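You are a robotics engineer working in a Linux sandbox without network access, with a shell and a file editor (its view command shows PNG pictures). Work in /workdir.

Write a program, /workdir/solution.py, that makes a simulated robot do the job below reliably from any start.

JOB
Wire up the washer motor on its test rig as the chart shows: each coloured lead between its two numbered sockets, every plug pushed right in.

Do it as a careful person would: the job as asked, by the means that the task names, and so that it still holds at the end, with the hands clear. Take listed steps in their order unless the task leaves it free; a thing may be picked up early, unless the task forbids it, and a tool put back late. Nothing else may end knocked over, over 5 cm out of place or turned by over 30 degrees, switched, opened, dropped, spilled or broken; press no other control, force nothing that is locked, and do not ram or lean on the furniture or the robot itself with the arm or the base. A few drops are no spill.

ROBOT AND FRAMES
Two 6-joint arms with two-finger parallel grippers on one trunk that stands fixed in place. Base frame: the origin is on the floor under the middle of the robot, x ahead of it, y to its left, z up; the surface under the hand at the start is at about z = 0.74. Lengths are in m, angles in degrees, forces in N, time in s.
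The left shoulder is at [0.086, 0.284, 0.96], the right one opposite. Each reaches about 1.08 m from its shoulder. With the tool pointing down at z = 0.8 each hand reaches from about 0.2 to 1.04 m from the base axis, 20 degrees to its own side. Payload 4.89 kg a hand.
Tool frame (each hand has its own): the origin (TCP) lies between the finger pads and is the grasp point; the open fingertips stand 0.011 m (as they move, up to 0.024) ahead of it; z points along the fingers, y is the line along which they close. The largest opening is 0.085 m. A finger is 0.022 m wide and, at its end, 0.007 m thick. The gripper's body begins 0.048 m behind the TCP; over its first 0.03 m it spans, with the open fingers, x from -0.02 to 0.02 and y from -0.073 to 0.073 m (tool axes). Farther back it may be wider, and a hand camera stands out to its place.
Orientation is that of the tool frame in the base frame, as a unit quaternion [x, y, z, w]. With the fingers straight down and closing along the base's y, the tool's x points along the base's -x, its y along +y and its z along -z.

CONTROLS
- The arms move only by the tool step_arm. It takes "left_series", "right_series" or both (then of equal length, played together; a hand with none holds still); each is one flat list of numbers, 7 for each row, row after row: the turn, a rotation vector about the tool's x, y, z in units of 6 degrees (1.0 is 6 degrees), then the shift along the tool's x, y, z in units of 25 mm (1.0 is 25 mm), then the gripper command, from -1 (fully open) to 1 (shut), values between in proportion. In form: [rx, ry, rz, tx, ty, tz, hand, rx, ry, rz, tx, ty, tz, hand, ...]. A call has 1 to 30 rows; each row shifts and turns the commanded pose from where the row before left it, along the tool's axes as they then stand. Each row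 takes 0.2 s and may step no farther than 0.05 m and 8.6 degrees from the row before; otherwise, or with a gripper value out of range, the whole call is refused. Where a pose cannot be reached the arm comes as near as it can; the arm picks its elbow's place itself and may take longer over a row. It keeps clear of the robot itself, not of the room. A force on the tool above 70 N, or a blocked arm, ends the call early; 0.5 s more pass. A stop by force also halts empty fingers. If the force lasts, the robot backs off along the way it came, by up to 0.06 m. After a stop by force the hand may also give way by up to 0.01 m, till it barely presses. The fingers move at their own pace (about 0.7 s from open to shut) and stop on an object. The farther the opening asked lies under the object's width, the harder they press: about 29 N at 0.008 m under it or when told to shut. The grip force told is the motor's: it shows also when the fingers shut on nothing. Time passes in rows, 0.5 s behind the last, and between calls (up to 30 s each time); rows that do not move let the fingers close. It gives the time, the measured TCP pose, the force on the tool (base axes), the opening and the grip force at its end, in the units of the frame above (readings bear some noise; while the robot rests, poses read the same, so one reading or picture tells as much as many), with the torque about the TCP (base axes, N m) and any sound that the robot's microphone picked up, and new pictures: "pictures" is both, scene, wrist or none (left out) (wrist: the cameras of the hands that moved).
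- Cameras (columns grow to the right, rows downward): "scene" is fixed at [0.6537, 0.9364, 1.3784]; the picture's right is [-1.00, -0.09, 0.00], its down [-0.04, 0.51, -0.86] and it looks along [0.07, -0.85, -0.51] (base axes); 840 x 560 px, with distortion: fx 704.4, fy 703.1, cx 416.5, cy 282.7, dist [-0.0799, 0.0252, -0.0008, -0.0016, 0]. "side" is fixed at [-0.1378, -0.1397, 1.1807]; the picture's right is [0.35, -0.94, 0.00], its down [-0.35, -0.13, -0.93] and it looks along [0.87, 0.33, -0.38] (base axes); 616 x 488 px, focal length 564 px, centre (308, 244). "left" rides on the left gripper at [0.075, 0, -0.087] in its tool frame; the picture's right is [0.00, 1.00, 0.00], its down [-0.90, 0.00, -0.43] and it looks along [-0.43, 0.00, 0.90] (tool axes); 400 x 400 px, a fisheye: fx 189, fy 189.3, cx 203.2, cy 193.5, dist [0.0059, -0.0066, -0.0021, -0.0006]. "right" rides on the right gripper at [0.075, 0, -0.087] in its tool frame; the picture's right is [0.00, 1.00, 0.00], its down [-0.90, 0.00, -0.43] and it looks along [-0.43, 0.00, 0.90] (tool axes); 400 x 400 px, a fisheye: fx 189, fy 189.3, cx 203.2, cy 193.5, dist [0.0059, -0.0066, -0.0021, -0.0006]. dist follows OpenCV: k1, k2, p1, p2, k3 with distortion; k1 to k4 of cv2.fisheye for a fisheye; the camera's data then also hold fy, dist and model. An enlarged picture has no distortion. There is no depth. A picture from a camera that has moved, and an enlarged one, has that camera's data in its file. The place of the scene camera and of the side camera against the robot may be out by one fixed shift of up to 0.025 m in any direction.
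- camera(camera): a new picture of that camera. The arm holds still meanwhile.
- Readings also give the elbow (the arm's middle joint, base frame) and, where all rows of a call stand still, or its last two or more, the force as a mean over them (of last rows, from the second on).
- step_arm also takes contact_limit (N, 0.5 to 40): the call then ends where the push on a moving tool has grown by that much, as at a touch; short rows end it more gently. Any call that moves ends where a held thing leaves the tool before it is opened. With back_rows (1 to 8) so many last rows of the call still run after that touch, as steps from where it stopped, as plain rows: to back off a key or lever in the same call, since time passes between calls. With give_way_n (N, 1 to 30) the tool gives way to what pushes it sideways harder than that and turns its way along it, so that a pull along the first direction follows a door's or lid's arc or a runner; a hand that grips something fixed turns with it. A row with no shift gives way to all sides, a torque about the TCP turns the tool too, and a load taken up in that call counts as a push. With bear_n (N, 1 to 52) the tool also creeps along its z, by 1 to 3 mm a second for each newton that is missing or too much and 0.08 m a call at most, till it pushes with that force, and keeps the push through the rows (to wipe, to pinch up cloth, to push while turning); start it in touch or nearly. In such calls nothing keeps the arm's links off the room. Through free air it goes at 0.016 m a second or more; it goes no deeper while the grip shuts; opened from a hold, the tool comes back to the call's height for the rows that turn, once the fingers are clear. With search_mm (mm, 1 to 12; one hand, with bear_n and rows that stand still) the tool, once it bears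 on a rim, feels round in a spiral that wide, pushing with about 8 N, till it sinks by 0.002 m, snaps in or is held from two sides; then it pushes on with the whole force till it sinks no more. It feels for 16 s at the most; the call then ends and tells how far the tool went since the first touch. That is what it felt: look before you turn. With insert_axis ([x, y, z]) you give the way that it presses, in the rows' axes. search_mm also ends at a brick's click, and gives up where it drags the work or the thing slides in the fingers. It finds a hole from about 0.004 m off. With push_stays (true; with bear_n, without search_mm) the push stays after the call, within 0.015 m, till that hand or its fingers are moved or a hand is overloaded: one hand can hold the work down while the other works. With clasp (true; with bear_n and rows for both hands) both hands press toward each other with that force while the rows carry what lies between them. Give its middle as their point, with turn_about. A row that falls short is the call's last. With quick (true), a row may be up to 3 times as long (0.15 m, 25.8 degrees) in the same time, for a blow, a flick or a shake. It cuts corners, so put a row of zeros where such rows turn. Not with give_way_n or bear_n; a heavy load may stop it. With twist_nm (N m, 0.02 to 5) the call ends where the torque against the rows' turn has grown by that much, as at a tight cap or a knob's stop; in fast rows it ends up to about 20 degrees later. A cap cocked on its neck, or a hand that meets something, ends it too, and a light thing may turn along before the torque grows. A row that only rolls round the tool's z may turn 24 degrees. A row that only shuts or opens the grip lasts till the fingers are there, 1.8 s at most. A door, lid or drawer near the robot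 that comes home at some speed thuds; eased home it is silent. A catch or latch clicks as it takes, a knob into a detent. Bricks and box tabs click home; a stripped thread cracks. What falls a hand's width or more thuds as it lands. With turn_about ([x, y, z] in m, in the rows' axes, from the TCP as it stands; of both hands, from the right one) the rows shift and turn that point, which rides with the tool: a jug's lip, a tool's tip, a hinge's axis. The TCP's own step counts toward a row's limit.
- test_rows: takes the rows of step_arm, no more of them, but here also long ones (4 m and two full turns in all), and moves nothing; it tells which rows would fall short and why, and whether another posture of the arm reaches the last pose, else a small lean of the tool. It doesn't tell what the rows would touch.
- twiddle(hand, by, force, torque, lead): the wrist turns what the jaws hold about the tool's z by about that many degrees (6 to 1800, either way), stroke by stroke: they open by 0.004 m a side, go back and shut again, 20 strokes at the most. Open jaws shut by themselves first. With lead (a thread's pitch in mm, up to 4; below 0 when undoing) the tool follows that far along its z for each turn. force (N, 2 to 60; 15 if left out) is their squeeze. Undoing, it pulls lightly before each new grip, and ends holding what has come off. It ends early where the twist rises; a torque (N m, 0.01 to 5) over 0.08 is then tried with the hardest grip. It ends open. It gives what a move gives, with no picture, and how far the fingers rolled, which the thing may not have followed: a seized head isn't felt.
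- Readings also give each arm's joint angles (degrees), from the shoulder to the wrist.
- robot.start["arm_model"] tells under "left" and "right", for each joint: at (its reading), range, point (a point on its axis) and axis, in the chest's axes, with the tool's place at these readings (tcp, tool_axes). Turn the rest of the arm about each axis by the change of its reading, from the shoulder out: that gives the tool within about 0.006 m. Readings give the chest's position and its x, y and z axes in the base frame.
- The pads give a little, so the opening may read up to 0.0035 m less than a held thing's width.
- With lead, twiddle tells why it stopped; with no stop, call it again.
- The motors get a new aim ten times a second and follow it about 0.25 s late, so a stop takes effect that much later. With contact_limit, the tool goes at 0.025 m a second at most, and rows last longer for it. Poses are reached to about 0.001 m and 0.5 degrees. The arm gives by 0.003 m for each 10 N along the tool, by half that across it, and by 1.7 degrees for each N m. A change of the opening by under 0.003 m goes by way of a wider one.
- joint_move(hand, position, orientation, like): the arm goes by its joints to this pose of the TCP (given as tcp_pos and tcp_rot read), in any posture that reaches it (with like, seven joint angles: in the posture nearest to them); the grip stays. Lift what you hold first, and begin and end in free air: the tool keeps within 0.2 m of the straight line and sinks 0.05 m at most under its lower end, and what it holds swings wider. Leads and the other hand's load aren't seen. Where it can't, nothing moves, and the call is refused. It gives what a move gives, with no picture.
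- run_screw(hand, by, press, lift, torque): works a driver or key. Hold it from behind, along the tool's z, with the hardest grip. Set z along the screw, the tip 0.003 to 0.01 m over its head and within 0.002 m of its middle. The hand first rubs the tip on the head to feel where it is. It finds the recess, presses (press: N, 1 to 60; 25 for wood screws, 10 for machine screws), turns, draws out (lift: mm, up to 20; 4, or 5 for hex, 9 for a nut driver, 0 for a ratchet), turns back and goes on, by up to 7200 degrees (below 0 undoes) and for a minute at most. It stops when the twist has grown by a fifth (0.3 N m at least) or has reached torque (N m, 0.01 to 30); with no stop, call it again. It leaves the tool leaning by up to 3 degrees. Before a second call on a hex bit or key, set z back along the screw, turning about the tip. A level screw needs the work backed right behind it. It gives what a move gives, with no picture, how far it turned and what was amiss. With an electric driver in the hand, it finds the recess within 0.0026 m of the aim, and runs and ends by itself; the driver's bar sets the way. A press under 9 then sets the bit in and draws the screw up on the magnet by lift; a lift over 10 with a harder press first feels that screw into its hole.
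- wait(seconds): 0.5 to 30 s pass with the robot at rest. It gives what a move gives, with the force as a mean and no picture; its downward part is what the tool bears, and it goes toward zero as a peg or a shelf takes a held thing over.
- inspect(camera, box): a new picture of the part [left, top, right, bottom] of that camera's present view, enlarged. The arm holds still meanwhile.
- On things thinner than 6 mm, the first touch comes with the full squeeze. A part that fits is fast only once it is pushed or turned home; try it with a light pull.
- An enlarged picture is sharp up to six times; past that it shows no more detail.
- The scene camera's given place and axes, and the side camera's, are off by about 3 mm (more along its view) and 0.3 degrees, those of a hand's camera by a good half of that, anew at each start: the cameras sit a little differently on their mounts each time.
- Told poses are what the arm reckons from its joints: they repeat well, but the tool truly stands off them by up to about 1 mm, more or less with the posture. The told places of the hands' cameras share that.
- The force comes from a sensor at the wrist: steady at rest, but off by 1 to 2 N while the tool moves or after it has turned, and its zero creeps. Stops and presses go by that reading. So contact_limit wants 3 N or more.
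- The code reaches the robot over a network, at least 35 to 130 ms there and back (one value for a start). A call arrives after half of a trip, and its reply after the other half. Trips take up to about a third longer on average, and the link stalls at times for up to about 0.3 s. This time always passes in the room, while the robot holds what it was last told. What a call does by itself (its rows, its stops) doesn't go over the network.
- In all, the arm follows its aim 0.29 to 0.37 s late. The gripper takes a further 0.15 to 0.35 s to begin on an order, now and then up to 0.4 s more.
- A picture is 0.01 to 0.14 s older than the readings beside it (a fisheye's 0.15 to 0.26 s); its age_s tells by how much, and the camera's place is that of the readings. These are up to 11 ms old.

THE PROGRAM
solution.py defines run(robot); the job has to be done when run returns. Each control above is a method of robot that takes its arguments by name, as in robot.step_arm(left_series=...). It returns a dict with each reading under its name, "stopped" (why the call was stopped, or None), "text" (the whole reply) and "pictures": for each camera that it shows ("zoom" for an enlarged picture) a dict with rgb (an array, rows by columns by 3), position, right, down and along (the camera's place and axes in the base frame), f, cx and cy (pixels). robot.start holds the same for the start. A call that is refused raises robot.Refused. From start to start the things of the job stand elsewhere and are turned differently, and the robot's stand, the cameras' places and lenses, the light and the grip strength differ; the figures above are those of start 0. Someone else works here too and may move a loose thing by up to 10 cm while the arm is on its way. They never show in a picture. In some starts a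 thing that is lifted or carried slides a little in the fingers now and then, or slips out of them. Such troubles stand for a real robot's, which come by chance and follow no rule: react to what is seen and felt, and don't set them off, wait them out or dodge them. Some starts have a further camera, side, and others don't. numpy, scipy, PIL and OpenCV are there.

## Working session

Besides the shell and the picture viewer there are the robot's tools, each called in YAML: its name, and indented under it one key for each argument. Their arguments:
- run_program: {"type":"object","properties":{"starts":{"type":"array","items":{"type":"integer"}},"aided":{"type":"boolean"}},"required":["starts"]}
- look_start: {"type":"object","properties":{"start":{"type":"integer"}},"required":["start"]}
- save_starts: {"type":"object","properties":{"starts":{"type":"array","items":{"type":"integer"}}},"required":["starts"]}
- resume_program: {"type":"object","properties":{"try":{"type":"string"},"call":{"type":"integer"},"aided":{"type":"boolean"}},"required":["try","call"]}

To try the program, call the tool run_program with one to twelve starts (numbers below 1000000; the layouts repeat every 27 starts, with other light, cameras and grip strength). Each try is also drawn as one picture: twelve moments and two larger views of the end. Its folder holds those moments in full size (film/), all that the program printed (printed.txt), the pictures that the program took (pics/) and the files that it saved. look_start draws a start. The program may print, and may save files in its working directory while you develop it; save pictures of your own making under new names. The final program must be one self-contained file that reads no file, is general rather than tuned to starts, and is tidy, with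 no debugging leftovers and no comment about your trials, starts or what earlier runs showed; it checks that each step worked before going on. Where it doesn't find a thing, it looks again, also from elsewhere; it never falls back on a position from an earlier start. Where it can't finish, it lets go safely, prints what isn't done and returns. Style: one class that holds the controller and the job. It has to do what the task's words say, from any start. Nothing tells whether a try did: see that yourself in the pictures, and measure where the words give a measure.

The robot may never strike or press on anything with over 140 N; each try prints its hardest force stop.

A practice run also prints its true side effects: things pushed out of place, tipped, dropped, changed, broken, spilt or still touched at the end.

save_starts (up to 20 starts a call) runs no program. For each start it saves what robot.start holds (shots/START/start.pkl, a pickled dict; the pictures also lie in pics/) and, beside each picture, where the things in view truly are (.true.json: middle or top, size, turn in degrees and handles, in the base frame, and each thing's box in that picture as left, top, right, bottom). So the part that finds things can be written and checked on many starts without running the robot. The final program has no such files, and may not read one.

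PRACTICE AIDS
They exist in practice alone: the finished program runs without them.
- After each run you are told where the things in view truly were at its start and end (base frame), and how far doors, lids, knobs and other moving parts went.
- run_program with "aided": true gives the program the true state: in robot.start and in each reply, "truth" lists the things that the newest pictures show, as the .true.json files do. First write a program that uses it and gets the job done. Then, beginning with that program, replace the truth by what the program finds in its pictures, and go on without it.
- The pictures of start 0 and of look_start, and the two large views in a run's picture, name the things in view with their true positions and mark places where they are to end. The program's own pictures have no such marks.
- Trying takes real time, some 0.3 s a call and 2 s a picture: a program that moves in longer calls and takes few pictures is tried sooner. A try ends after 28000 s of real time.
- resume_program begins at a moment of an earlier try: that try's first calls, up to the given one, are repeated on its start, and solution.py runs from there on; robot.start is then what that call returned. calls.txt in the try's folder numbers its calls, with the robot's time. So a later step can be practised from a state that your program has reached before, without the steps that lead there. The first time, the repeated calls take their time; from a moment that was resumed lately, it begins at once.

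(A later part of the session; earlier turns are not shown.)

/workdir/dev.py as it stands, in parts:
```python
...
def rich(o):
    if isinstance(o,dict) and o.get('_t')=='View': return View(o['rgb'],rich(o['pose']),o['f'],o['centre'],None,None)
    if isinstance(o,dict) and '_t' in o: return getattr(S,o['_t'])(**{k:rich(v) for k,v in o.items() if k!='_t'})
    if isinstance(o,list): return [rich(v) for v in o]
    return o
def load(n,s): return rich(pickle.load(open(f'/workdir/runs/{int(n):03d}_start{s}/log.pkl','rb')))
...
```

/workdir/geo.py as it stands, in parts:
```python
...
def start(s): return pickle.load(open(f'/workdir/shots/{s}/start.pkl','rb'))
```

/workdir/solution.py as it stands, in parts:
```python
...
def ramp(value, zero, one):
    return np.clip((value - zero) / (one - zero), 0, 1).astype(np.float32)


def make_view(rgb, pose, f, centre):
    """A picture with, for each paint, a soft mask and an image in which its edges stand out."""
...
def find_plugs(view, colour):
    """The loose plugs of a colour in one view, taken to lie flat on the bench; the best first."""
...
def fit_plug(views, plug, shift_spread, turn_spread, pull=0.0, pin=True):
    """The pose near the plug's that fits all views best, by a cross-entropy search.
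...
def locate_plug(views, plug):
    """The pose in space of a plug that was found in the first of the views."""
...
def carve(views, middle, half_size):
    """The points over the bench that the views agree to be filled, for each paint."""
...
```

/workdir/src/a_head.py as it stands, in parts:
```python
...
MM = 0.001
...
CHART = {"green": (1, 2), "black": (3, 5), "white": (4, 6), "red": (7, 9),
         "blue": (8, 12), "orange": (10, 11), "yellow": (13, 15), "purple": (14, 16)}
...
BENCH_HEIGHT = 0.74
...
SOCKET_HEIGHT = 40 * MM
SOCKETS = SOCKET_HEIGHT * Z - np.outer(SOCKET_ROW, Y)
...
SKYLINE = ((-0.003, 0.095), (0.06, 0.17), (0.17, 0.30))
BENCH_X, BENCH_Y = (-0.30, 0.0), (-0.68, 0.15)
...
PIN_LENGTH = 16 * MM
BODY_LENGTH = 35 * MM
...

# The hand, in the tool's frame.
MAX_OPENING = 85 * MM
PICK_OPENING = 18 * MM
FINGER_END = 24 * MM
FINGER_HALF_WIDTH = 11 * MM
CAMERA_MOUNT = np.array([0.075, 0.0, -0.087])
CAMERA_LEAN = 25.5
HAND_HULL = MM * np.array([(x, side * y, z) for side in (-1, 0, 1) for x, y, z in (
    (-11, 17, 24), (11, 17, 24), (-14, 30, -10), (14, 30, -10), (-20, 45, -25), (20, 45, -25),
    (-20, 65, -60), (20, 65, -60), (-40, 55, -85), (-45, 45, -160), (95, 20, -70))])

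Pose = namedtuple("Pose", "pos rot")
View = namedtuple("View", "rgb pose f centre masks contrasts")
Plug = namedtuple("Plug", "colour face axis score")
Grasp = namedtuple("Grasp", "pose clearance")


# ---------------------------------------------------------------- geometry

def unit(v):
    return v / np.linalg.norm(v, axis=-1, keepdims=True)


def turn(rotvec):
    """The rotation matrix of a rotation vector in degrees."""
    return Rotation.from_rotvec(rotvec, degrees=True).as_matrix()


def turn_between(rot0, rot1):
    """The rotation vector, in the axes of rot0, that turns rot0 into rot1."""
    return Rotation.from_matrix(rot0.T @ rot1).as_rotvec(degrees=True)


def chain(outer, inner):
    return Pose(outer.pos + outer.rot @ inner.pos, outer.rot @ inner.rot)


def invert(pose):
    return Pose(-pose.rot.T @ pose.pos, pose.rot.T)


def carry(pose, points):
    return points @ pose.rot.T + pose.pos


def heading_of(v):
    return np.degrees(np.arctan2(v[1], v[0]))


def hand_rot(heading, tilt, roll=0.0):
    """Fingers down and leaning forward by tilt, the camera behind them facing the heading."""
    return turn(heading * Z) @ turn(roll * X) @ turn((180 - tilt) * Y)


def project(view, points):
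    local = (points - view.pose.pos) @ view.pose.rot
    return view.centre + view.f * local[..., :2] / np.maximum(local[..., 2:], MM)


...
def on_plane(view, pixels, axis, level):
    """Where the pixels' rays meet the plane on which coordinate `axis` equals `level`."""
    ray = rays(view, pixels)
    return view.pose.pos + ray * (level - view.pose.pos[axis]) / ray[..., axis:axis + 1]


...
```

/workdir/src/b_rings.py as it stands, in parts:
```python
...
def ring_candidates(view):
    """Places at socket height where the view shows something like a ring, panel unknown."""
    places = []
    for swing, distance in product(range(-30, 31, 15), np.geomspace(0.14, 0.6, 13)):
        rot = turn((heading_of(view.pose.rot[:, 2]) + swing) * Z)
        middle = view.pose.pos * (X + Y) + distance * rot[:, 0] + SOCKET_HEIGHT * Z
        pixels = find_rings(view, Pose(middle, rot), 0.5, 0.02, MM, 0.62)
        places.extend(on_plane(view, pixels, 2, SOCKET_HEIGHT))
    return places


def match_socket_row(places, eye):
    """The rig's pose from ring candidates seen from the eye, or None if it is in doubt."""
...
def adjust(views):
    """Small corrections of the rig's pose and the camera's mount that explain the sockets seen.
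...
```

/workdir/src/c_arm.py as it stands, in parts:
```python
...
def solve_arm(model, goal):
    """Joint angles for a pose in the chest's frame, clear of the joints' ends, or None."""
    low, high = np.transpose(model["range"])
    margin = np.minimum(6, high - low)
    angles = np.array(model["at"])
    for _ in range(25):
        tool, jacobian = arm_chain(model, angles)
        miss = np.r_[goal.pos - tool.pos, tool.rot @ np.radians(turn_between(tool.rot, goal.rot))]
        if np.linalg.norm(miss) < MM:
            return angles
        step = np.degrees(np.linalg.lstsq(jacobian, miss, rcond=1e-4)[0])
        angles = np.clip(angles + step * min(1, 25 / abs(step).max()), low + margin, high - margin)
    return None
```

View /workdir/v/s.png

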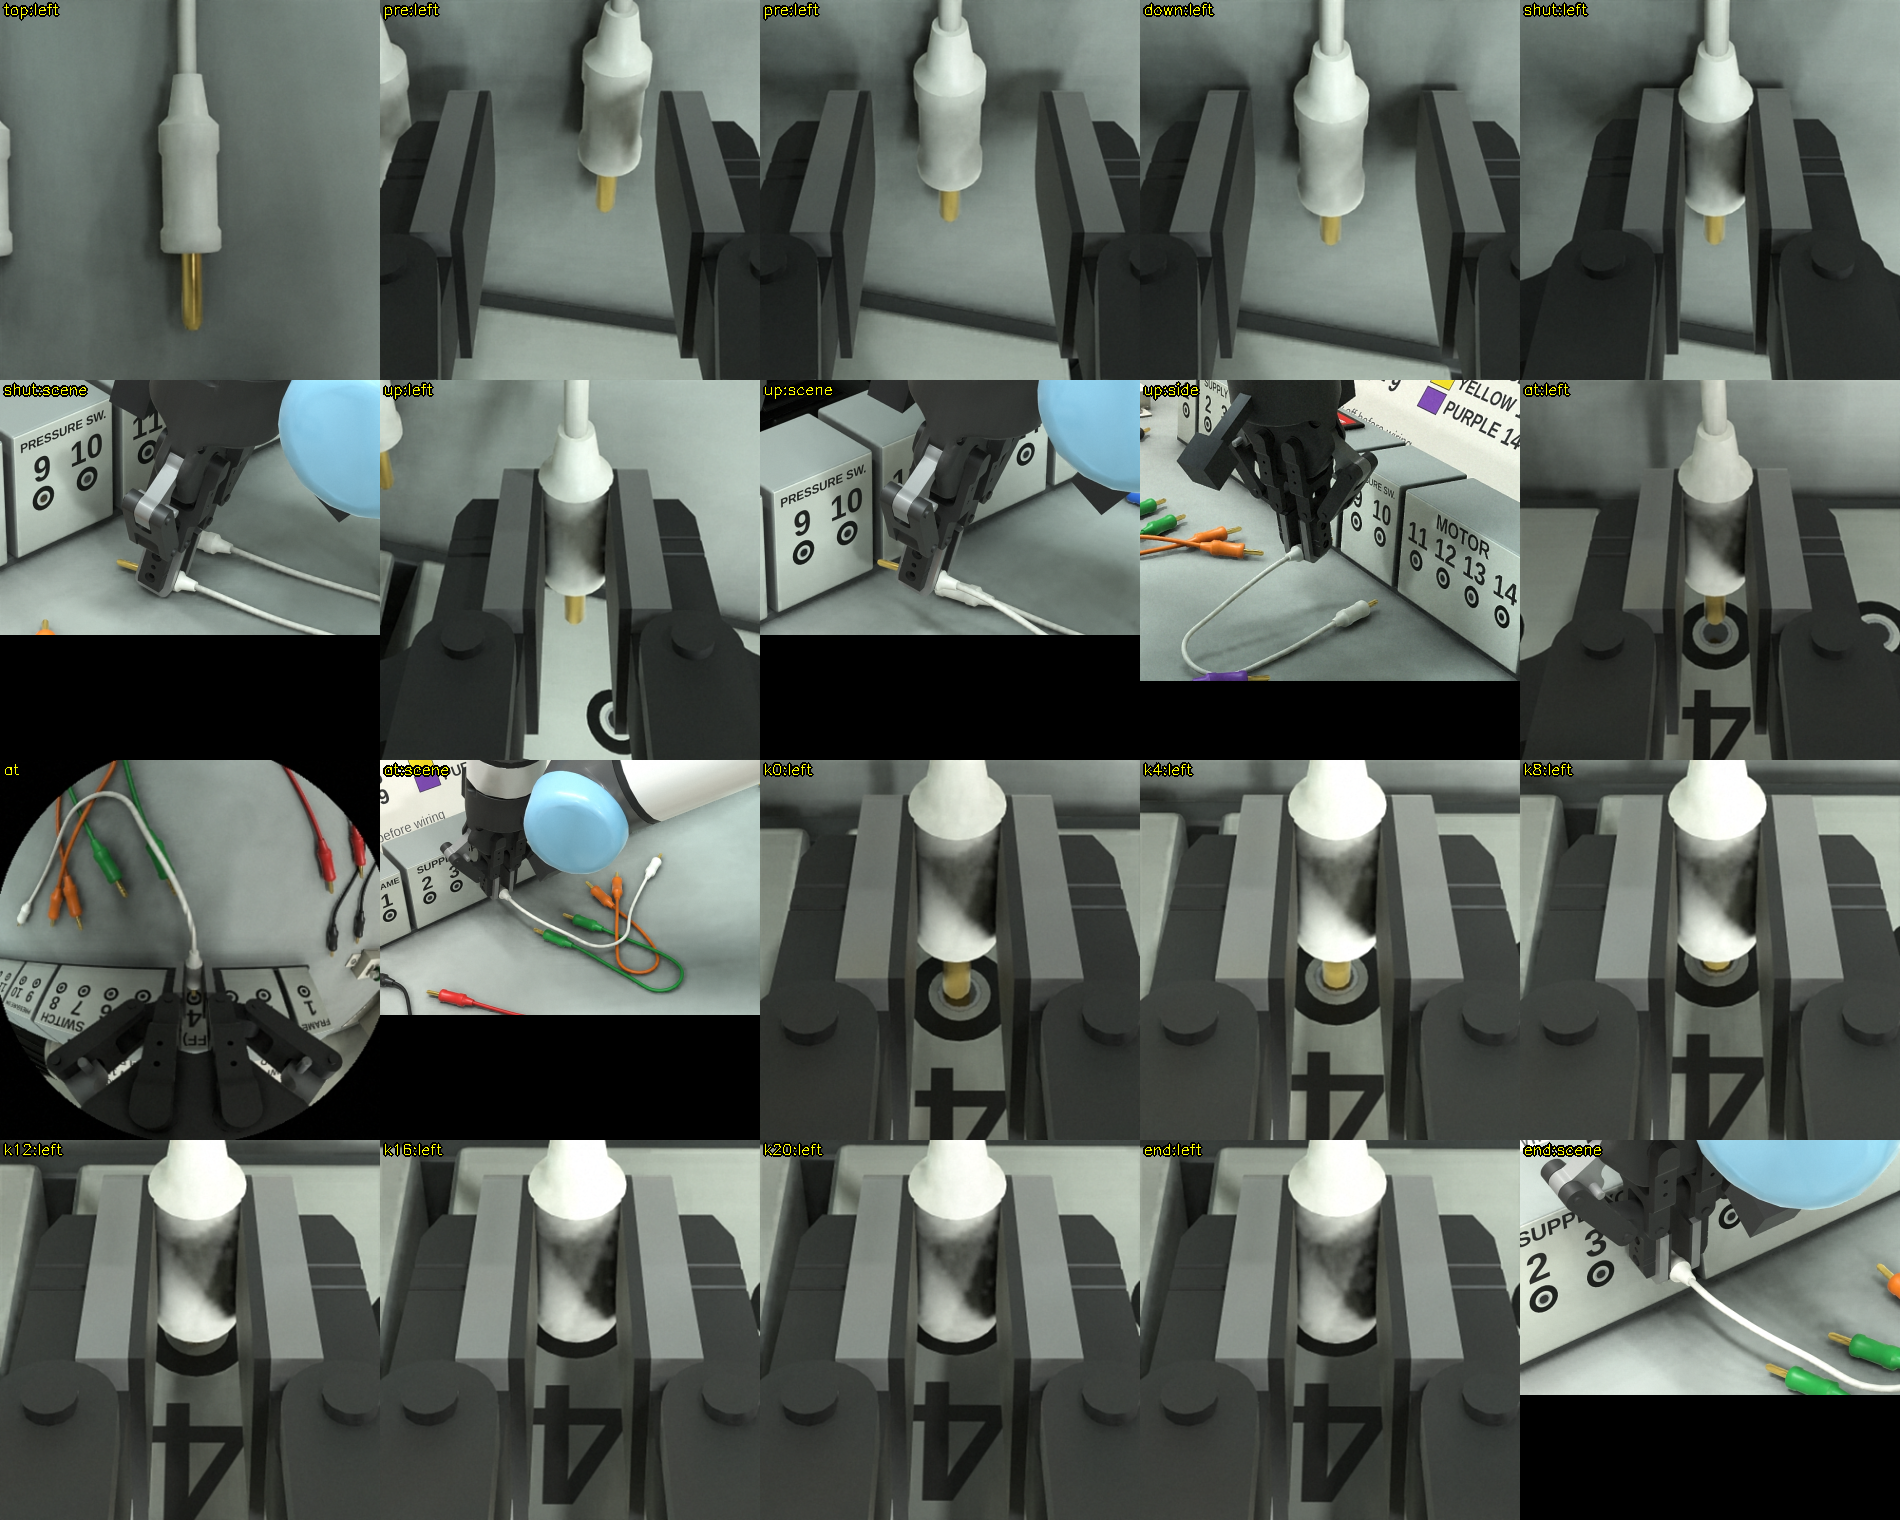

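```bash
cd /workdir && df -h . | tail -1; ls runs/007_start3 runs/007_start3/pics | head -30; ls runs/007_start3/pics | wc -l; du -sh runs/007_start3/*; head -5 runs/007_start3/calls.txt | cut -c1-200; grep -h ADJ -A6 runs/007_*/printed.txt | cut -c1-200; python3 - <<'E'
import pickle
s=pickle.load(open('shots/0/start.pkl','rb'))
print([k for k in s]); print({k:(v if k!='rgb' else 0) for k,v in s['pictures']['left'].items()}); print(s['arm_model']['left'])
E
```

```text
/dev/vda        252G  1.9G   80G   3% /
runs/007_start3:
calls.txt
film
film.png
log.pkl
pics
printed.txt
solution.py

runs/007_start3/pics:
000_left.json
000_left.png
000_right.json
000_right.png
000_scene.json
000_scene.png
000_side.json
000_side.png
004_zoom.json
004_zoom.png
005_zoom.json
005_zoom.png
008_zoom.json
008_zoom.png
010_zoom.json
010_zoom.png
012_zoom.json
012_zoom.png
015_zoom.json
015_zoom.png
84
4.0K	runs/007_start3/calls.txt
3.2M	runs/007_start3/film
1.5M	runs/007_start3/film.png
18M	runs/007_start3/log.pkl
11M	runs/007_start3/pics
8.0K	runs/007_start3/printed.txt
16K	runs/007_start3/solution.py
1 3.3 s step_arm
2 6.4 s step_arm
3 6.4 s inspect
4 7.3 s inspect
5 11.4 s step_arm
ADJ Pose(pos=array([-0.0039,  0.004 ,  0.0002]), rot=array([[ 1.    , -0.0027,  0.    ],
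       [ 0.0027,  1.    ,  0.    ],
       [ 0.    ,  0.    ,  1.    ]])) Pose(pos=array([ 0.0015, -0.0016, -0.0026]), rot=array([[ 1.    ,  0.0014,  0.0016],
       [-0.0014,  1.    ,  0.0025],
       [-0.0016, -0.0025,  1.    ]])) {np.int64(0), np.int64(1), np.int64(2), np.int64(3), np.int64(4), np.int64(5), np.int64(6), np.int64(7), np.int64(8), np.int64(9), np.int64(10), np.int64(11), np.
move left [-0.225 -0.3    0.163] [-0.2 -1.  -0.1] [ 0.  -0.3  0.1] None [14.9, 19.7, 0.0, 103.7, 123.6, 89.8, -30.1]
move left [-0.225 -0.3    0.163] [-0.2 -1.  -0. ] [ 0.1 -0.3  0.1] None [14.9, 19.7, 0.0, 103.7, 123.6, 89.8, -30.1]
--
ADJ Pose(pos=array([-0.0032,  0.0026,  0.0003]), rot=array([[ 1.    ,  0.0018,  0.    ],
       [-0.0018,  1.    ,  0.    ],
       [ 0.    ,  0.    ,  1.    ]])) Pose(pos=array([ 0.0004, -0.0006, -0.0046]), rot=array([[ 1.    ,  0.0029,  0.0033],
       [-0.0029,  1.    ,  0.    ],
       [-0.0033, -0.    ,  1.    ]])) {np.int64(0), np.int64(1), np.int64(2), np.int64(3), np.int64(4), np.int64(5), np.int64(6), np.int64(7), np.int64(8), np.int64(9), np.int64(10), np.int64(11), np.
move left [-0.225 -0.3    0.163] [ 0.4 -0.6 -0. ] [-0.2 -0.2 -0.2] None [-0.1, 13.3, 0.0, 112.6, 126.1, 90.0, -44.9]
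move left [-0.225 -0.3    0.163] [ 0.5 -0.5 -0. ] [ 0.3 -0.2 -0.2] None [-0.3, 13.3, 0.0, 112.4, 125.7, 89.6, -45.1]
--
ADJ Pose(pos=array([ 0.002 ,  0.0003, -0.0013]), rot=array([[ 1.    ,  0.0021,  0.    ],
       [-0.0021,  1.    ,  0.    ],
       [ 0.    ,  0.    ,  1.    ]])) Pose(pos=array([ 0.001 , -0.0004, -0.0011]), rot=array([[ 1.    ,  0.0028, -0.0055],
       [-0.0028,  1.    ,  0.0033],
       [ 0.0055, -0.0033,  1.    ]])) {np.int64(0), np.int64(1), np.int64(2), np.int64(3), np.int64(4), np.int64(5), np.int64(6), np.int64(7), np.int64(8), np.int64(9), np.int64(10), np.int64(11), np.
move left [-0.225 -0.3    0.163] [ 0.1 -0.1 -0.4] [-0.1 -0.2 -0.2] None [13.2, 27.1, 0.0, 92.5, 119.9, 90.0, -31.7]
move left [-0.225 -0.3    0.163] [ 0.2 -0.1 -0.4] [-0.1 -0.2 -0.2] None [13.2, 27.1, 0.0, 92.5, 119.9, 90.0, -31.7]
['stopped', 'text', 'time', 'left_tcp_pos', 'left_tcp_rot', 'left_wrist_force', 'left_torque', 'left_width', 'left_grasp_force', 'left_joint angles', 'left_elbow', 'right_tcp_pos', 'right_tcp_rot', 'right_wrist_force', 'right_torque', 'right_width', 'right_grasp_force', 'right_joint angles', 'right_elbow', 'chest position', 'chest axes', 'pictures', 'arm_model']
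{'position': array([0.4985, 0.3804, 1.1307]), 'right': array([1.5e-03, 1.0e+00, 3.0e-04]), 'down': array([ 0.9015, -0.0014,  0.4329]), 'along': array([ 4.329e-01, -4.000e-04, -9.015e-01]), 'f': 189.0, 'cx': 203.2, 'cy': 193.5, 'fy': 189.3, 'dist': array([ 0.0059, -0.0066, -0.0021, -0.0006]), 'model': 'fisheye', 'age_s': 0.217, 'rgb': 0}
{'at': [-10.62, 2.57, 0.0, 102.07, 104.7, 89.99, -10.74], 'range': [[-170.0, 170.0], [-95.0, 112.0], [0.0, 0.0], [2.0, 164.0], [-66.0, 273.0], [-170.0, 170.0], [-175.0, 175.0]], 'point': [[0.06, 0.42, 0.0], [0.0854, 0.2844, 0.0], [0.0854, 0.2844, 0.0], [0.08, 0.4166, 0.4246], [0.4528, 0.4865, 0.3256], [0.4762, 0.3617, 0.3256], [0.5746, 0.3802, 0.2257]], 'axis': [[0.0, 0.0, -1.0], [-0.1844, 0.9829, 0.0], [0.0, 0.0, 0.0], [-0.1844, 0.9829, 0.0], [0.1844, -0.9829, 0.0], [0.9829, 0.1844, 0.0012], [-0.0012, -0.0001, 1.0]], 'slides': [False, False, False, False, False, False, False], 'tcp': [0.5748, 0.3802, 0.0836], 'tool_axes': [[-1.0, 0.002, -0.0012], [0.002, 1.0, 0.0001], [0.0012, 0.0001, -1.0]]}
```

```bash
cd /workdir && grep '^  k' runs/005_start0/printed.txt | tail -10; tail -8 runs/005_start0/printed.txt | cut -c1-250; cat runs/004_start0/printed.txt | cut -c1-220 | head -30
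```

```text
  k 21 pos 16.39 F -23.1 -1.6 2.9
  k 22 pos 16.46 F -24.9 -0.4 4.0
  k 23 pos 16.74 F -28.5 -1.5 3.9
  k 22 pos 16.74 F -24.5 -0.6 3.9
  k 21 pos 16.74 F -22.5 -1.4 4.0
  k 20 pos 16.67 F -18.2 -0.4 3.0
  k 19 pos 16.6 F -13.2 0.5 2.3
  k 18 pos 16.6 F -13.0 0.3 2.1
  k 17 pos 16.53 F -8.6 1.5 1.3
  k 16 pos 16.46 F -6.8 0.8 1.4
  k 18 pos 16.6 F -13.0 0.3 2.1
t65.8 move left to [0.8927 0.1668 0.8008] err [-0.3335  0.3335 -0.2674] rot [0.23 0.49 0.14] F [-5.0, 7.1, 1.3] w 0.0115 gf 28.8 stop None ['stops so far: 1, the hardest at 104 N']
  k 17 pos 16.53 F -8.6 1.5 1.3
t66.8 move left to [0.892  0.1675 0.8008] err [ 0.3736 -0.2736 -0.3674] rot [0.18 0.38 0.14] F [-4.2, 5.4, 1.4] w 0.0115 gf 28.6 stop None ['stops so far: 1, the hardest at 104 N']
  k 16 pos 16.46 F -6.8 0.8 1.4
t69.4 grip 0.022 w 0.0223 gf 0.1 F [0.0, 1.5, -1.5] None
t70.4 move left to [0.883  0.1765 0.8297] err [ 1.0995 -1.2995 -1.2452] rot [0.18 0.38 0.14] F [0.4, 1.9, -1.9] w 0.0223 gf 0.2 stop None ['stops so far: 1, the hardest at 104 N']
[{'name': 'white plug', 'centre': [0.898, 0.162, 0.78], 'size': [0.011, 0.011, 0.051], 'yaw': -135.0, 'tilt': 91, 'foot_top_z': [0.774, 0.786]}, {'name': 'white plug', 'centre': [0.722, 0.077, 0.746], 'size': [0.011, 0.011, 0.051], 'yaw': 162.0, 'til
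t2.2 move right to [ 0.45 -0.35  1.  ] err [ 0.6 -0.4  0.1] rot [-0.23 -0.11  0.  ] F [-0.1, 0.4, 0.2] w 0.0851 gf 0.1 stop None
t5.3 move left to [0.7332 0.0293 0.8446] err [ 0.4803 -0.3073 -0.3284] rot [0.23 0.02 0.05] F [-1.0, -0.6, -1.4] w 0.0851 gf 0.1 stop None
t6.4 move left to [0.7332 0.0293 0.7946] err [-0.9197  1.7927 12.4716] rot [ 1.27 -1.27  2.14] F [-15.6, 10.8, 27.6] w 0.0865 gf 0.9 stop None
t7.5 move left to [0.7332 0.0293 0.7946] err [-0.6197  1.2927 11.2716] rot [ 1.56 -1.82  2.44] F [-31.2, 24.1, 54.4] w 0.0865 gf 0.4 stop None
t8.4 move left to [0.7332 0.0293 0.7946] err [3.6803 3.4927 8.8716] rot [ 1.35 -2.94  4.39] F [-9.9, 14.9, 17.2] w 0.086 gf 0.0 stop stopped in row 1 (left hand): the force on the tool passed its limit at 104 N (the read
t9.4 move left to [0.7332 0.0293 0.7946] err [-0.4197  3.9927 11.5716] rot [ 2.15 -0.53  0.09] F [-5.3, 21.4, 24.2] w 0.0851 gf 0.0 stop None
t10.3 move left to [0.7332 0.0293 0.7946] err [ 1.4803  3.4927 10.5716] rot [ 1.74 -1.7   1.77] F [-14.9, 38.8, 49.0] w 0.0856 gf 0.1 stop None
t11.3 move left to [0.7347 0.0328 0.8052] err [ 0.1  0.  -0.3] rot [ 0.22 -0.05  0.05] F [-14.4, 38.6, 48.5] w 0.0856 gf 0.0 stop None
t12.3 move left to [0.7348 0.0328 0.8049] err [0. 0. 0.] rot [0. 0. 0.] F [-14.4, 38.6, 48.1] w 0.0856 gf 0.1 stop None
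t13.3 move left to [0.7348 0.0328 0.8049] err [0. 0. 0.] rot [0. 0. 0.] F [-14.5, 38.6, 47.8] w 0.0856 gf 0.1 stop None
t15.1 move left to [0.6982 0.0456 0.7963] err [ -4.2378  -9.8196 -19.5674] rot [-5.23  3.55 -0.52] F [-0.2, 1.4, -0.9] w 0.0283 gf 0.0 stop None
t16.1 move left to [0.6982 0.0456 0.7713] err [0.2622 0.2804 0.3326] rot [-0.37  0.12 -0.13] F [-0.1, 1.4, -1.3] w 0.0283 gf 0.0 stop None
t17.2 move left to [0.6982 0.0456 0.7703] err [-0.9378  0.1804  0.2326] rot [ 0.22 -0.11  0.27] F [0.6, 1.7, -1.1] w 0.0283 gf 0.0 stop None
t18.2 move left to [0.6982 0.0456 0.7693] err [0.3622 0.2804 0.2326] rot [ 0.16 -0.11 -0.2 ] F [0.8, 0.8, 0.1] w 0.0283 gf 0.0 stop None
t19.2 move left to [0.6982 0.0456 0.7683] err [ 0.1622 -0.6196 -0.8674] rot [-0.2   0.1   0.32] F [0.5, 1.1, -0.5] w 0.0283 gf 0.1 stop None
t20.2 move left to [0.6982 0.0456 0.7673] err [ 0.3622 -0.4196  0.1326] rot [ 0.16 -0.11 -0.2 ] F [-0.1, 1.3, -0.4] w 0.0283 gf 0.1 stop None
t21.1 move left to [0.6982 0.0456 0.7663] err [-0.5378  0.5804  0.4326] rot [-0.14  0.08 -0.05] F [0.2, 1.8, -1.1] w 0.0283 gf 0.1 stop None
t22.1 move left to [0.6982 0.0456 0.7653] err [ 0.2622 -0.0196  0.9326] rot [ 0.11 -0.09  0.28] F [-0.4, 1.0, 1.2] w 0.0283 gf 0.1 stop None
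t23.1 move left to [0.6982 0.0456 0.7643] err [ 0.2622 -0.1196  1.8326] rot [-0.05 -0.06 -0.06] F [-1.7, 1.6, 5.8] w 0.0283 gf 0.3 stop None
t24.0 move left to [0.6982 0.0456 0.7668] err [ 0.2622 -0.1196 -0.6674] rot [-0.09 -0.17 -0.17] F [1.0, 1.2, 3.5] w 0.0283 gf 0.1 stop None
t25.9 grip 0 w 0.0115 gf 28.6 F [-0.6, 2.2, 4.3] None
t27.5 move left to [0.6982 0.0456 0.8063] err [-0.7378 -0.2196 -2.8674] rot [0.2  0.37 0.24] F [-0.5, 1.3, -0.9] w 0.0115 gf 28.5 stop None
[{'name': 'white lead', 'centre': [0.619, 0.061, 0.755], 'corners': [[0.571, 0.07, 0.743], [0.666, 0.012, 0.746], [0.685, 0.052, 0.783], [0.583, 0.097, 0.752]], 'top_z': 0.783}, {'name': 'white plug', 'centre': [0.706, 0
t31.1 move left to [0.8595 0.2    0.8108] err [ 0.1005 -0.0005  0.6326] rot [-0.39 -0.27 -0.25] F [0.0, 1.8, -1.8] w 0.0115 gf 28.8 stop None
t32.4 move left to [0.8772 0.1823 0.8008] err [ 0.5229 -0.5229 -0.1674] rot [0.16 0.01 0.19] F [-0.2, 1.6, -0.9] w 0.0115 gf 28.8 stop None
```

```bash
cd /workdir && mv src/m_stage1.py src/old_stage1.txt && python3 - <<'E'
import re
p='src/a_head.py';s=open(p).read()
a=s.index("# The hand, in the tool's frame.");b=s.index("# ---------------------------------------------------------------- geometry")
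s=s[:a]+'''# The hand, in the tool's frame.
MAX_OPENING = 85 * MM
PICK_OPENING = 18 * MM
GRIP_WIDTHS = (10 * MM, 12.4 * MM)
FINGER_END = 24 * MM
FINGER_HALF_WIDTH = 11 * MM
FINGER_THICKNESS = 7 * MM
SIGHT = np.array([-0.22, 0.0, 0.975])
HAND_HULL = MM * np.array([(x, side * y, z) for side in (-1, 0, 1) for x, y, z in (
    (-14, 30, -10), (14, 30, -10), (-20, 45, -25), (20, 45, -25), (-20, 65, -60), (20, 65, -60),
    (-40, 55, -85), (-45, 45, -160), (-60, 60, -300), (95, 20, -65))])
JOINT_MARGINS = np.array([6, 6, 0, 20, 6, 6, 4])

# Where the hand travels: this high, and with a plug along a lane this far from the panel.
TRAVEL_HEIGHT = 0.11
LANE = -0.13

Pose = namedtuple("Pose", "pos rot")
View = namedtuple("View", "rgb pose f centre masks contrasts")
Plug = namedtuple("Plug", "colour face axis score")
Grasp = namedtuple("Grasp", "cost clutter pose opening")


'''+s[b:]
s=s.replace('''def heading_of(v):''','''def carry_plug(pose, plug):
    return plug._replace(face=carry(pose, plug.face), axis=pose.rot @ plug.axis)


def middle_of(plug):
    return plug.face - 14 * MM * plug.axis


def distance(a, b):
    return np.linalg.norm(a - b, axis=-1)


def heading_of(v):''')
open(p,'w').write(s)
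p='src/b_rings.py';s=open(p).read()
s=s.replace("for swing, distance in product","for swing, away in product").replace("+ distance * rot[:, 0]","+ away * rot[:, 0]")
open(p,'w').write(s)
p='src/c_arm.py';s=open(p).read()
s=s.replace('''    low, high = np.transpose(model["range"])
    margin = np.minimum(6, high - low)
''','''    low, high = np.transpose(model["range"]) + [JOINT_MARGINS, -JOINT_MARGINS]
''').replace("low + margin, high - margin","low, high")
open(p,'w').write(s)
E
cat > src/e_plan.py <<'E'
# ---------------------------------------------------------------- planning

def seated_shapes(sockets):
    """Points on the surfaces of the plugs that sit in these sockets."""
    shape = MM * np.array(list(product(range(-2, -28, -4), (-6, 0, 6), (0, 5))))
    return (SOCKETS[list(sockets), None] + shape).reshape(-1, 3)


def hand_is_clear(pose):
    """Whether the hand, apart from its fingertips, keeps off the bench and the rig."""
    x, _, z = carry(pose, HAND_HULL).T
    return z.min() > 0.02 and all(np.all((x < edge) | (z > height)) for edge, height in SKYLINE)


def finger_gaps(pose, opening, points):
    """How far the points lie from the fingertips' way, from the fingers' sloping backs, and from
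    the gap between the fingers."""
    x, y, z = carry(invert(pose), points).T
    up, out = FINGER_END - z, abs(y) - opening / 2
    off = np.maximum(abs(x) - FINGER_HALF_WIDTH, -up)
    outside = np.maximum(off, -out)
    return (np.maximum(outside, out - FINGER_THICKNESS),
            np.maximum(outside, out - FINGER_THICKNESS - 0.35 * up), np.maximum(off, out))


def plan_grasps(plug, filled, seated):
    """Ways to take a plug between the fingertips, the best first."""
    own = filled[plug.colour] - plug.face
    own = plug.face + own[abs(own @ unit(np.cross(Z, plug.axis))) > 7.5 * MM]
    others = np.vstack([own] + [filled[paint] for paint in CHART if paint != plug.colour])
    fixed = seated_shapes(seated)
    pitch = np.degrees(np.arcsin(plug.axis[2]))
    grasps = []
    for station, tilt, roll, opening, rise in product(
            MM * np.array([15, 18, 21]), (15, 20, 25, 30, 10, 5, 0, -10, -20), (0, -7, 7),
            (PICK_OPENING, 15.5 * MM), (0, 3.3 * MM)):
        rot = hand_rot(heading_of(plug.axis), pitch + tilt, roll)
        depth = 5 * MM - FINGER_HALF_WIDTH * abs(np.sin(np.radians(tilt)))
        pos = plug.face - station * plug.axis - (FINGER_END - depth) * rot[:, 2]
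        tips = carry(Pose(pos, rot), np.array(list(product(
            (-FINGER_HALF_WIDTH, FINGER_HALF_WIDTH), (-14 * MM, 14 * MM), (FINGER_END,)))))
        pose = Pose(pos + max(rise, 0.3 * MM - tips[:, 2].min()) * Z, rot)
        if (tips[:, 0].max() > -3 * MM or not hand_is_clear(pose)
                or np.any(np.min(finger_gaps(pose, opening, fixed), axis=0) < 0)):
            continue
        hit = ramp(np.array(finger_gaps(pose, opening, others)), 1.5 * MM, -1.5 * MM)
        clutter = np.sum(np.max(hit.T * [1, 0.1, 1], axis=1)) / 40
        cost = (clutter + (abs(tilt - 15) + 2 * max(0, 10 - tilt)) / 25 + abs(roll) / 10
                + (station - 15 * MM) / (20 * MM) + 0.15 * (opening < PICK_OPENING) + (rise > 0))
        grasps.append(Grasp(cost, clutter, pose, opening))
    return sorted(grasps, key=lambda grasp: grasp.cost)


def placing_pose(held, face, heading=0.0, roll=0.0):
    """The tool's pose that puts the held plug level at this place and heading."""
    side = unit(Y - held.axis[1] * held.axis)
    rot = turn(heading * Z) @ turn(roll * X) @ np.array([held.axis, side, np.cross(held.axis, side)])
    return Pose(face - rot @ held.face, rot)


def cover(sockets, places):
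    """How badly a lead in these sockets would hang over each of the places, from 0 to 1."""
    row = SOCKETS[list(sockets), 1]
    aside = np.maximum(row.min() - places[..., 1], places[..., 1] - row.max())
    return ramp(aside, 0.05, 0.025) * ramp(places[..., 0], -0.19, -0.05)


def lead_sockets(colour):
    return [number - 1 for number in CHART[colour]]


def step_cost(plug, socket, loose):
    """How unwelcome it is to put this one of the loose plugs into this socket next."""
    sockets = lead_sockets(plug.colour)
    twins = [other for other in loose if other.colour == plug.colour and other is not plug]
    if not twins:
        return -1.0
    cost = sum(cover(sockets, middle_of(other)) for other in loose if other.colour != plug.colour)
    ahead = np.sign(plug.face[1] - twins[0].face[1])
    crosses = (ahead > 0) != (socket == sockets[0])
    trails = ahead * (SOCKETS[socket, 1] - plug.face[1]) < 0
    return cost + cover([socket], middle_of(twins[0])) + 0.3 * crosses + 0.1 * trails + plug.face[0]


E
cat > src/m_main.py <<'E'
# ---------------------------------------------------------------- the job

class Setback(Exception):
    """A step did not work out."""


class MotorWiring:
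    def __init__(self, robot):
        self.robot = robot
        self.state = dict(robot.start)
        self.rig = Pose(BENCH_HEIGHT * Z, np.eye(3))
        self.mount = Pose(np.zeros(3), np.eye(3))
        self.aim = {hand: self.reading(hand) for hand in ("left", "right")}
        self.lens = robot.start["pictures"]["left"]
        self.camera = chain(invert(self.aim["left"]), self.shot_pose(self.lens))
        self.arm = robot.start["arm_model"]["left"]
        self.chest = Pose(np.array(self.state["chest position"]), np.transpose(self.state["chest axes"]))
        self.opening = PICK_OPENING
        self.snapped = False
        self.seated = set()
        self.setbacks = []
        self.overview = []

    # ------------------------------------------------------------ moving

    def reading(self, hand):
        return Pose(np.array(self.state[f"{hand}_tcp_pos"]),
                    Rotation.from_quat(self.state[f"{hand}_tcp_rot"]).as_matrix())

    def tool(self):
        return chain(invert(self.rig), self.reading("left"))

    def force(self):
        return self.state["left_wrist_force"] @ self.rig.rot

    def outward(self, point):
        """The heading from the left arm's base to the point."""
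        base = carry(chain(invert(self.rig), self.chest), np.array(self.arm["point"][0]))
        return heading_of(point - base)

    def can_reach(self, pose):
        goal = chain(invert(self.chest), chain(self.rig, pose))
        return hand_is_clear(pose) and solve_arm(self.arm, goal) is not None

    def play(self, poses, hand="left", step=0.04, **options):
        """Moves along straight lines through the poses and settles; False if stopped on the way."""
        grip = 1 - 2 * self.opening / MAX_OPENING
        rows = []
        for pose in poses:
            start, goal = self.aim[hand], chain(self.rig, pose)
            shift, twist = goal.pos - start.pos, turn_between(start.rot, goal.rot)
            count = int(max(np.linalg.norm(shift) / step, np.linalg.norm(twist) / 8)) + 1
            for k in range(count):
                rot = start.rot @ turn(twist * k / count)
                rows.append([*twist / count / 6, *rot.T @ shift / count / 0.025, grip])
            self.aim[hand] = goal
        rows += [[0] * 6 + [grip]] * 3
        for first in range(0, len(rows), 30):
            series = {f"{hand}_series": np.ravel(rows[first:first + 30]).tolist()}
            self.state.update(self.robot.step_arm(**series, **options))
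            self.snapped |= "heard: snap" in self.state["text"]
            heard(self.state)  #DEV
            if self.state["stopped"]:
                self.aim[hand] = self.reading(hand)
                return False
        return True

    def move(self, *poses, hand="left", **options):
        """Goes through free air and makes sure that the hand has arrived."""
        for path in (poses, poses[-1:], poses[-1:]):
            if not self.play(path, hand, **options):
                raise Setback(self.state["stopped"])
            aim, now = self.aim[hand], self.reading(hand)
            if distance(aim.pos, now.pos) < 2 * MM and np.linalg.norm(turn_between(aim.rot, now.rot)) < 1:
                return
            say("off aim", (now.pos - aim.pos) / MM, turn_between(aim.rot, now.rot), poses[-1].pos, self.force(), self.state["left_joint angles"])  #DEV
            self.aim[hand] = now
        raise Setback("the arm falls short of its aim")

    def raised(self, pose, height=TRAVEL_HEIGHT):
        return Pose(pose.pos + max(0, height - pose.pos[2]) * Z, pose.rot)

    def route(self, goal, lane=False):
        """A way to the goal above the leads, on which the wrist stays within its range."""
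        start, end = self.raised(self.tool()), self.raised(goal)
        path = [start]
        if np.linalg.norm(turn_between(start.rot, end.rot)) > 90:
            path.append(Pose(np.minimum(start.pos, [LANE, np.inf, np.inf]), start.rot))
            path.append(Pose(path[-1].pos, hand_rot(self.outward(start.pos), 15)))
        if lane and abs(end.pos[1] - start.pos[1]) > 0.06:
            path += [Pose(np.minimum(pose.pos, [LANE, np.inf, np.inf]), end.rot) for pose in (start, end)]
        return path + [end, goal]

    def grip(self, opening):
        self.opening = opening
        self.play([])
        return self.state["left_width"]

    def holds_plug(self):
        return GRIP_WIDTHS[0] < self.state["left_width"] < GRIP_WIDTHS[1]

    def let_go(self):
        """Opens the fingers and draws them out of whatever lies about them."""
        self.grip(max(PICK_OPENING, self.state["left_width"] + 4 * MM) if self.opening == 0 else self.opening)
        tool = self.tool()
        if tool.pos[2] < TRAVEL_HEIGHT - 0.01:
            self.move(self.raised(Pose(tool.pos - 0.02 * tool.rot[:, 2], tool.rot)), step=0.015)
        self.opening = PICK_OPENING

    # ------------------------------------------------------------ looking

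    @staticmethod
    def shot_pose(shot):
        axes = np.transpose([shot["right"], shot["down"], shot["along"]])
        return Pose(np.array(shot["position"]), Rotation.from_matrix(axes).as_matrix())

    def look(self, point, radius):
        """An enlarged picture of what lies about the point, from where the hand is."""
        local = carry(invert(chain(self.tool(), self.camera)), point)
        off_axis = np.arctan2(np.hypot(*local[:2]), local[2])
        middle = [self.lens["cx"], self.lens["cy"]] + self.lens["f"] * off_axis * unit(local[:2])
        half = max(33, round(self.lens["f"] * np.arctan(radius / np.linalg.norm(local))))
        box = np.r_[middle.round() - half, middle.round() + half].clip(0, 399).astype(int)
        shot = self.robot.inspect(camera="left", box=box.tolist())["pictures"]["zoom"]
        pose = chain(chain(invert(self.rig), self.shot_pose(shot)), self.mount)
        return make_view(np.array(shot["rgb"]), pose, shot["f"], np.array([shot["cx"], shot["cy"]]))

    def look_from(self, point, radius, away, heading, tilt, roll=0):
        """Looks at the point from this far away, leaning the hand more if the reach wants it."""
        for lean, farther in product(range(0, 41, 8), (0, 0.04, 0.08)):
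            rot = hand_rot(heading, tilt + lean, roll)
            pose = Pose(point - rot @ ((away + farther) * SIGHT + self.camera.pos), rot)
            if pose.pos[2] > TRAVEL_HEIGHT - 0.02 and self.can_reach(pose):
                self.move(*self.route(pose))
                return self.look(point, radius)
        raise Setback("the camera cannot be brought to look there")

    def find_rig(self):
        for spot, tilt, heading in product(((0.7, 0.05), (0.7, 0.3), (0.55, -0.2)), (35, 45), (-45, 0, 45)):
            rot, places = turn(heading * Z), []
            for aside in (0.12, -0.12):
                view = self.look_from(np.r_[spot, 0] + rot @ [0.07, aside, SOCKET_HEIGHT], 0.17, 0.45, heading, tilt, -aside * 130)
                places += ring_candidates(view)
                note("find", view)  #DEV
            found = match_socket_row(places, view.pose.pos)
            if found:
                self.rig = chain(self.rig, found)
                return
        raise Setback("the row of sockets was not found")

    def calibrate(self):
        """Measures the rig's pose and the camera's mount on the sockets, from many sides."""
        stands = ((0, 25, 0), (-30, 35, 0), (0, 40, 0), (30, 25, 0), (0, 35, -25), (-35, 25, 0),
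                  (0, 15, 0), (35, 40, 0), (0, 35, 25), (-30, 40, 0), (20, 25, 0))
        views = [self.look_from(point, 0.06, 0.2, *stand)
                 for point, stand in zip(np.linspace(SOCKETS[0], SOCKETS[-1], len(stands)), stands)]
        rig, mount, seen, miss = adjust(views)
        note("cal", views)  #DEV
        say("calibrated", rig.pos / MM, mount.pos / MM, len(seen), miss / MM)  #DEV
        if len(seen) < len(SOCKETS) - 1 or miss > 0.3 * MM:
            raise Setback("the sockets could not be measured")
        self.rig, self.mount = chain(self.rig, rig), chain(self.mount, mount)
        note("rig", self.rig)  #DEV

    def free_sockets(self, colour):
        return [socket for socket in lead_sockets(colour) if socket not in self.seated]

    def is_loose(self, view, plug):
        """Whether a find lies on the bench, whole within its view, and is none of the seated plugs."""
        ends = project(view, plug.face + np.outer([PIN_LENGTH, -BODY_LENGTH], plug.axis))
        seated = SOCKETS[[s for s in lead_sockets(plug.colour) if s in self.seated]] - 14 * MM * X
        place = middle_of(plug)
        return (ends.min() > 0 and ends.max() < len(view.rgb) and BENCH_Y[0] - 0.03 < place[1] < BENCH_Y[1] + 0.03
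                and np.all(distance(on_plane(view, project(view, seated), 2, place[2]), place) > 12 * MM))

    def setbacks_at(self, plug):
        return sum(other.colour == plug.colour and distance(middle_of(other), middle_of(plug)) < 15 * MM
                   for other in self.setbacks)

    def survey(self):
        """The loose plugs on the whole bench."""
        row = sorted((0.04, -0.16, -0.36, -0.56), reverse=bool(self.tool().pos[1] > -0.26))
        self.overview = [self.look_from(np.array([-0.14, y, 0]), 0.15, 0.47, 0, 0) for y in row]
        loose = []
        for colour in filter(self.free_sockets, CHART):
            finds = [plug for view in self.overview for plug in find_plugs(view, colour) if self.is_loose(view, plug)]
            plugs = []
            for plug in sorted(finds, key=lambda plug: 0.1 * self.setbacks_at(plug) - plug.score):
                if all(distance(middle_of(plug), middle_of(other)) > 10 * MM for other in plugs):
                    plugs.append(plug)
            loose += plugs[:len(self.free_sockets(colour))]
        note("survey", self.overview, loose)  #DEV
        return loose

    def examine(self, plug):
        """Looks at a plug from three sides; gives its pose in space and the views."""
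        point, heading = middle_of(plug), self.outward(plug.face)
        views = [self.look_from(point, 0.06, 0.24, heading, tilt, roll) for tilt, roll in ((10, -28), (-10, 0), (10, 28))]
        views.insert(0, views.pop(1))
        finds = [locate_plug(views, find) for find in find_plugs(views[0], plug.colour) if self.is_loose(views[0], find)]
        note("examine", views, finds)  #DEV
        finds = [find for find in finds if find.score > 0.5]
        if not finds:
            raise Setback("the plug is not where it was seen")
        return min(finds, key=lambda find: distance(middle_of(find), point) / 0.1 - find.score), views

    def measure_held(self, held):
        """The plug's pose in the tool's frame, from a picture and from what it was before."""
        tool = self.tool()
        view = self.look(carry(tool, np.array([-4 * MM, 0, 21 * MM])), 0.03)
        expected = carry_plug(tool, held)
        near = fit_plug([view], expected, MM, (1, 1.5), pull=0.004)
        far = fit_plug([view], expected, (4 * MM, MM, 3 * MM), (1, 10), pull=0.0005)
        plug = far if far.score > near.score + 0.04 else near
        note("held", view, expected, near, far)  #DEV
        say("  held", *[f"{(p.face - expected.face) @ hand_rot(heading_of(p.axis), 180) / MM} {np.degrees(p.axis - expected.axis)} {p.score:.2f}" for p in (near, far)])  #DEV
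        if plug.score < 0.4:
            raise Setback("the plug is not seen in the fingers")
        return carry_plug(invert(tool), plug)

    # ------------------------------------------------------------ handling plugs

    def pick(self, plug, fussy):
        """Takes up a plug; gives its pose in the tool's frame and whether it came free."""
        plug, views = self.examine(plug)
        grasps = plan_grasps(plug, carve(views, middle_of(plug), 0.04), self.seated)
        grasp = next((grasp for grasp in grasps if self.can_reach(grasp.pose)), None)
        say("  plug", plug.face / MM, f"head {heading_of(plug.axis):.0f} pitch {np.degrees(np.arcsin(plug.axis[2])):.0f} score {plug.score:.2f}", grasp and f"cost {grasp.cost:.2f} clutter {grasp.clutter:.2f} open {grasp.opening} in hand {carry_plug(invert(grasp.pose), plug).face / MM} tilt {np.degrees(np.arccos(-grasp.pose.rot[2, 2])):.0f}")  #DEV
        if grasp is None or (fussy and grasp.clutter > 0.5):
            raise Setback("there is no room for the fingers")
        self.opening = grasp.opening
        self.move(*self.route(Pose(grasp.pose.pos - 0.025 * grasp.pose.rot[:, 2], grasp.pose.rot)))
        view = self.look(middle_of(plug), 0.035)
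        seen = fit_plug([view], plug, (MM, MM, 0.1 * MM), (2, 0.1))
        note("hover", view, plug, seen)  #DEV
        say("  hover", (seen.face - plug.face) / MM, f"{seen.score:.2f}")  #DEV
        if seen.score < 0.4 or distance(middle_of(seen), middle_of(plug)) > 2 * MM:
            raise Setback("the plug has moved")
        rest = self.force()
        self.play([grasp.pose], step=3 * MM, contact_limit=5)
        say("  down", (self.tool().pos - grasp.pose.pos) / MM, self.force() - rest)  #DEV
        width = self.grip(0)
        tool = self.tool()
        held = carry_plug(invert(tool), plug)
        say("  shut", width, self.force() - rest)  #DEV
        if width < 8 * MM:
            raise Setback("the fingers missed the plug")
        self.move(Pose(tool.pos + 0.012 * Z, tool.rot), step=4 * MM)
        held = self.measure_held(held._replace(face=held.face * (X + Z), axis=unit(held.axis * (X + Z))))
        return held, self.holds_plug()

    def offer(self, held, socket):
        """The tool's pose with the held plug right in the socket."""
        for roll in (0, 10, -10, 20, -20, 30, -30):
            pose = placing_pose(held, SOCKETS[socket], roll=roll)
            if self.can_reach(pose):
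                return pose
        raise Setback("the plug sits badly in the fingers")

    def insert(self, held, socket):
        def short_by(gap):
            return Pose(home.pos - gap * X, home.rot)

        home = self.offer(held, socket)
        self.move(*self.route(short_by(PIN_LENGTH + 7 * MM), lane=True), step=0.02)
        for _ in range(3):
            if not self.holds_plug():
                raise Setback("the plug has slipped out")
            held = self.measure_held(held)
            home = self.offer(held, socket)
            self.move(short_by(PIN_LENGTH + 2 * MM))
            rest, self.snapped = self.force(), False
            self.play([short_by(PIN_LENGTH - 4 * MM)], step=2 * MM)
            say("  enter", (self.tool().pos - home.pos) / MM, self.force() - rest)  #DEV
            note("enter", self.look(SOCKETS[socket] - 0.015 * X, 0.02))  #DEV
            if (rest - self.force())[0] < 6:
                break
            self.move(short_by(PIN_LENGTH + 7 * MM))
        else:
            raise Setback("the pin does not find the socket")
        for beyond in np.arange(3, 9, 1.5) * MM:
            self.play([short_by(-beyond)], step=3 * MM)
            say("  push", (self.tool().pos - home.pos) / MM, self.force() - rest, self.snapped)  #DEV
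            if (rest - self.force())[0] > 14:
                break
        self.play([Pose(self.tool().pos - 0.5 * MM * X, home.rot)])
        self.seated.add(socket)

    def set_down(self):
        tool = self.tool()
        self.play([Pose(tool.pos - (tool.pos[2] - 0.028) * Z, tool.rot)], step=4 * MM, contact_limit=4)

    def wire_next(self):
        loose = self.survey()
        steps = [(plug, socket) for plug in loose for socket in self.free_sockets(plug.colour)]
        if not steps:
            raise Setback("no loose plug is in sight")
        plug, socket = min(steps, key=lambda step: step_cost(*step, loose) + 1.5 * self.setbacks_at(step[0]))
        say(f"STEP {plug.colour} -> {socket + 1}", plug.face / MM, f"score {plug.score:.2f} cost {step_cost(plug, socket, loose):.2f} loose {len(loose)}+{len(self.seated)} t {self.state['time']}")  #DEV
        try:
            held, free = self.pick(plug, fussy=not self.setbacks_at(plug))
            self.insert(held, socket)
        except Setback as setback:
            say("  SETBACK", setback)  #DEV
            self.setbacks.append(plug)
            if self.opening == 0 and self.state["left_width"] > 2 * MM:
                self.set_down()
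        self.let_go()

    def run(self):
        self.move(Pose(np.array([0.36, -0.5, 0.32]), hand_rot(0, 0)), hand="right")
        self.find_rig()
        self.calibrate()
        for _ in range(22):
            if len(self.seated) < len(SOCKETS):
                self.wire_next()
        self.survey()


E
cat > src/z_run.py <<'E'
def run(robot):
    MotorWiring(robot).run()
E
cat > src/z_dev.py <<'E'
import time as _time
LOG, CALLS = [], [0]
def plain(o):
    if isinstance(o, View): o = o._replace(rgb=cv2.imencode('.png', o.rgb)[1], masks=None, contrasts=None)
    if isinstance(o, tuple) and hasattr(o, '_fields'): return {'_t': type(o).__name__, **{k: plain(v) for k, v in zip(o._fields, o)}}
    if isinstance(o, (tuple, list)): return [plain(v) for v in o]
    return o
def note(tag, *things): LOG.append([tag, CALLS[0], *plain(things)])
def say(*a): print(f'[{CALLS[0]}]', *a)
def heard(state):
    extra = [l for l in state['text'].splitlines() if not l.startswith(('left', 'right', 'time', 'chest', 'stops so far', 'heard: snap'))]
    if extra: say('   text:', ' | '.join(extra)[:300])
class Counting:
    def __init__(self, robot): self._r = robot; self.start = robot.start; self.Refused = robot.Refused
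    def __getattr__(self, name):
        def call(**kw):
            CALLS[0] += 1
            return getattr(self._r, name)(**kw)
        return call
def run(robot):
    import pickle, traceback
    np.set_printoptions(precision=1, suppress=True, linewidth=200)
    t0, c0 = _time.time(), _time.process_time()
    try:
        MotorWiring(Counting(robot)).run()
    except Exception:
        print('CRASH', traceback.format_exc())
    finally:
        print('REAL', _time.time() - t0, 'CPU', _time.process_time() - c0)
        pickle.dump(LOG, open('log.pkl', 'wb'))
        print(' ' * 3000)
E
cat > build.py <<'E'
#!/usr/bin/env python3
import sys,glob
final='final' in sys.argv
parts=[p for p in sorted(glob.glob('/workdir/src/[a-y]_*.py'))]+['/workdir/src/z_run.py' if final else '/workdir/src/z_dev.py']
s=''.join(open(p).read() for p in parts)
if final: s=''.join(l for l in s.splitlines(True) if '#DEV' not in l)
open('/workdir/solution.py','w').write(s);compile(s,'s','exec');print(len(s.splitlines()),'lines')
E
chmod +x build.py; python3 - <<'E'
s=open('/workdir/dev.py').read()
s=s.replace("return View(o['rgb'],","return View(o['rgb'] if o['rgb'].ndim==3 else cv2.imdecode(o['rgb'],1),")
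open('/workdir/dev.py','w').write(s)
s=open('/workdir/src/m_main.py').read()
a=s.index("    def find_rig");b=s.index("    def calibrate")
s=s[:a]+'''    def find_rig(self):
        for eye, heading in product(np.array([(0.5, 0.2, 0.36), (0.42, 0.25, 0.32), (0.5, 0.0, 0.36)]), (-45, 0, 45)):
            rot, places = hand_rot(heading, 30), []
            self.move(Pose(eye - rot @ self.camera.pos, rot))
            for aside in (-0.33, 0.33):
                view = self.look(eye + rot @ (SIGHT + aside * Y), 0.38)
                places += ring_candidates(view)
                note("find", view)  #DEV
            found = match_socket_row(places, eye)
            if found:
                self.rig = chain(self.rig, found)
                return
        raise Setback("the row of sockets was not found")

'''+s[b:]
open('/workdir/src/m_main.py','w').write(s)
E
./build.py
```

```text
824 lines
```

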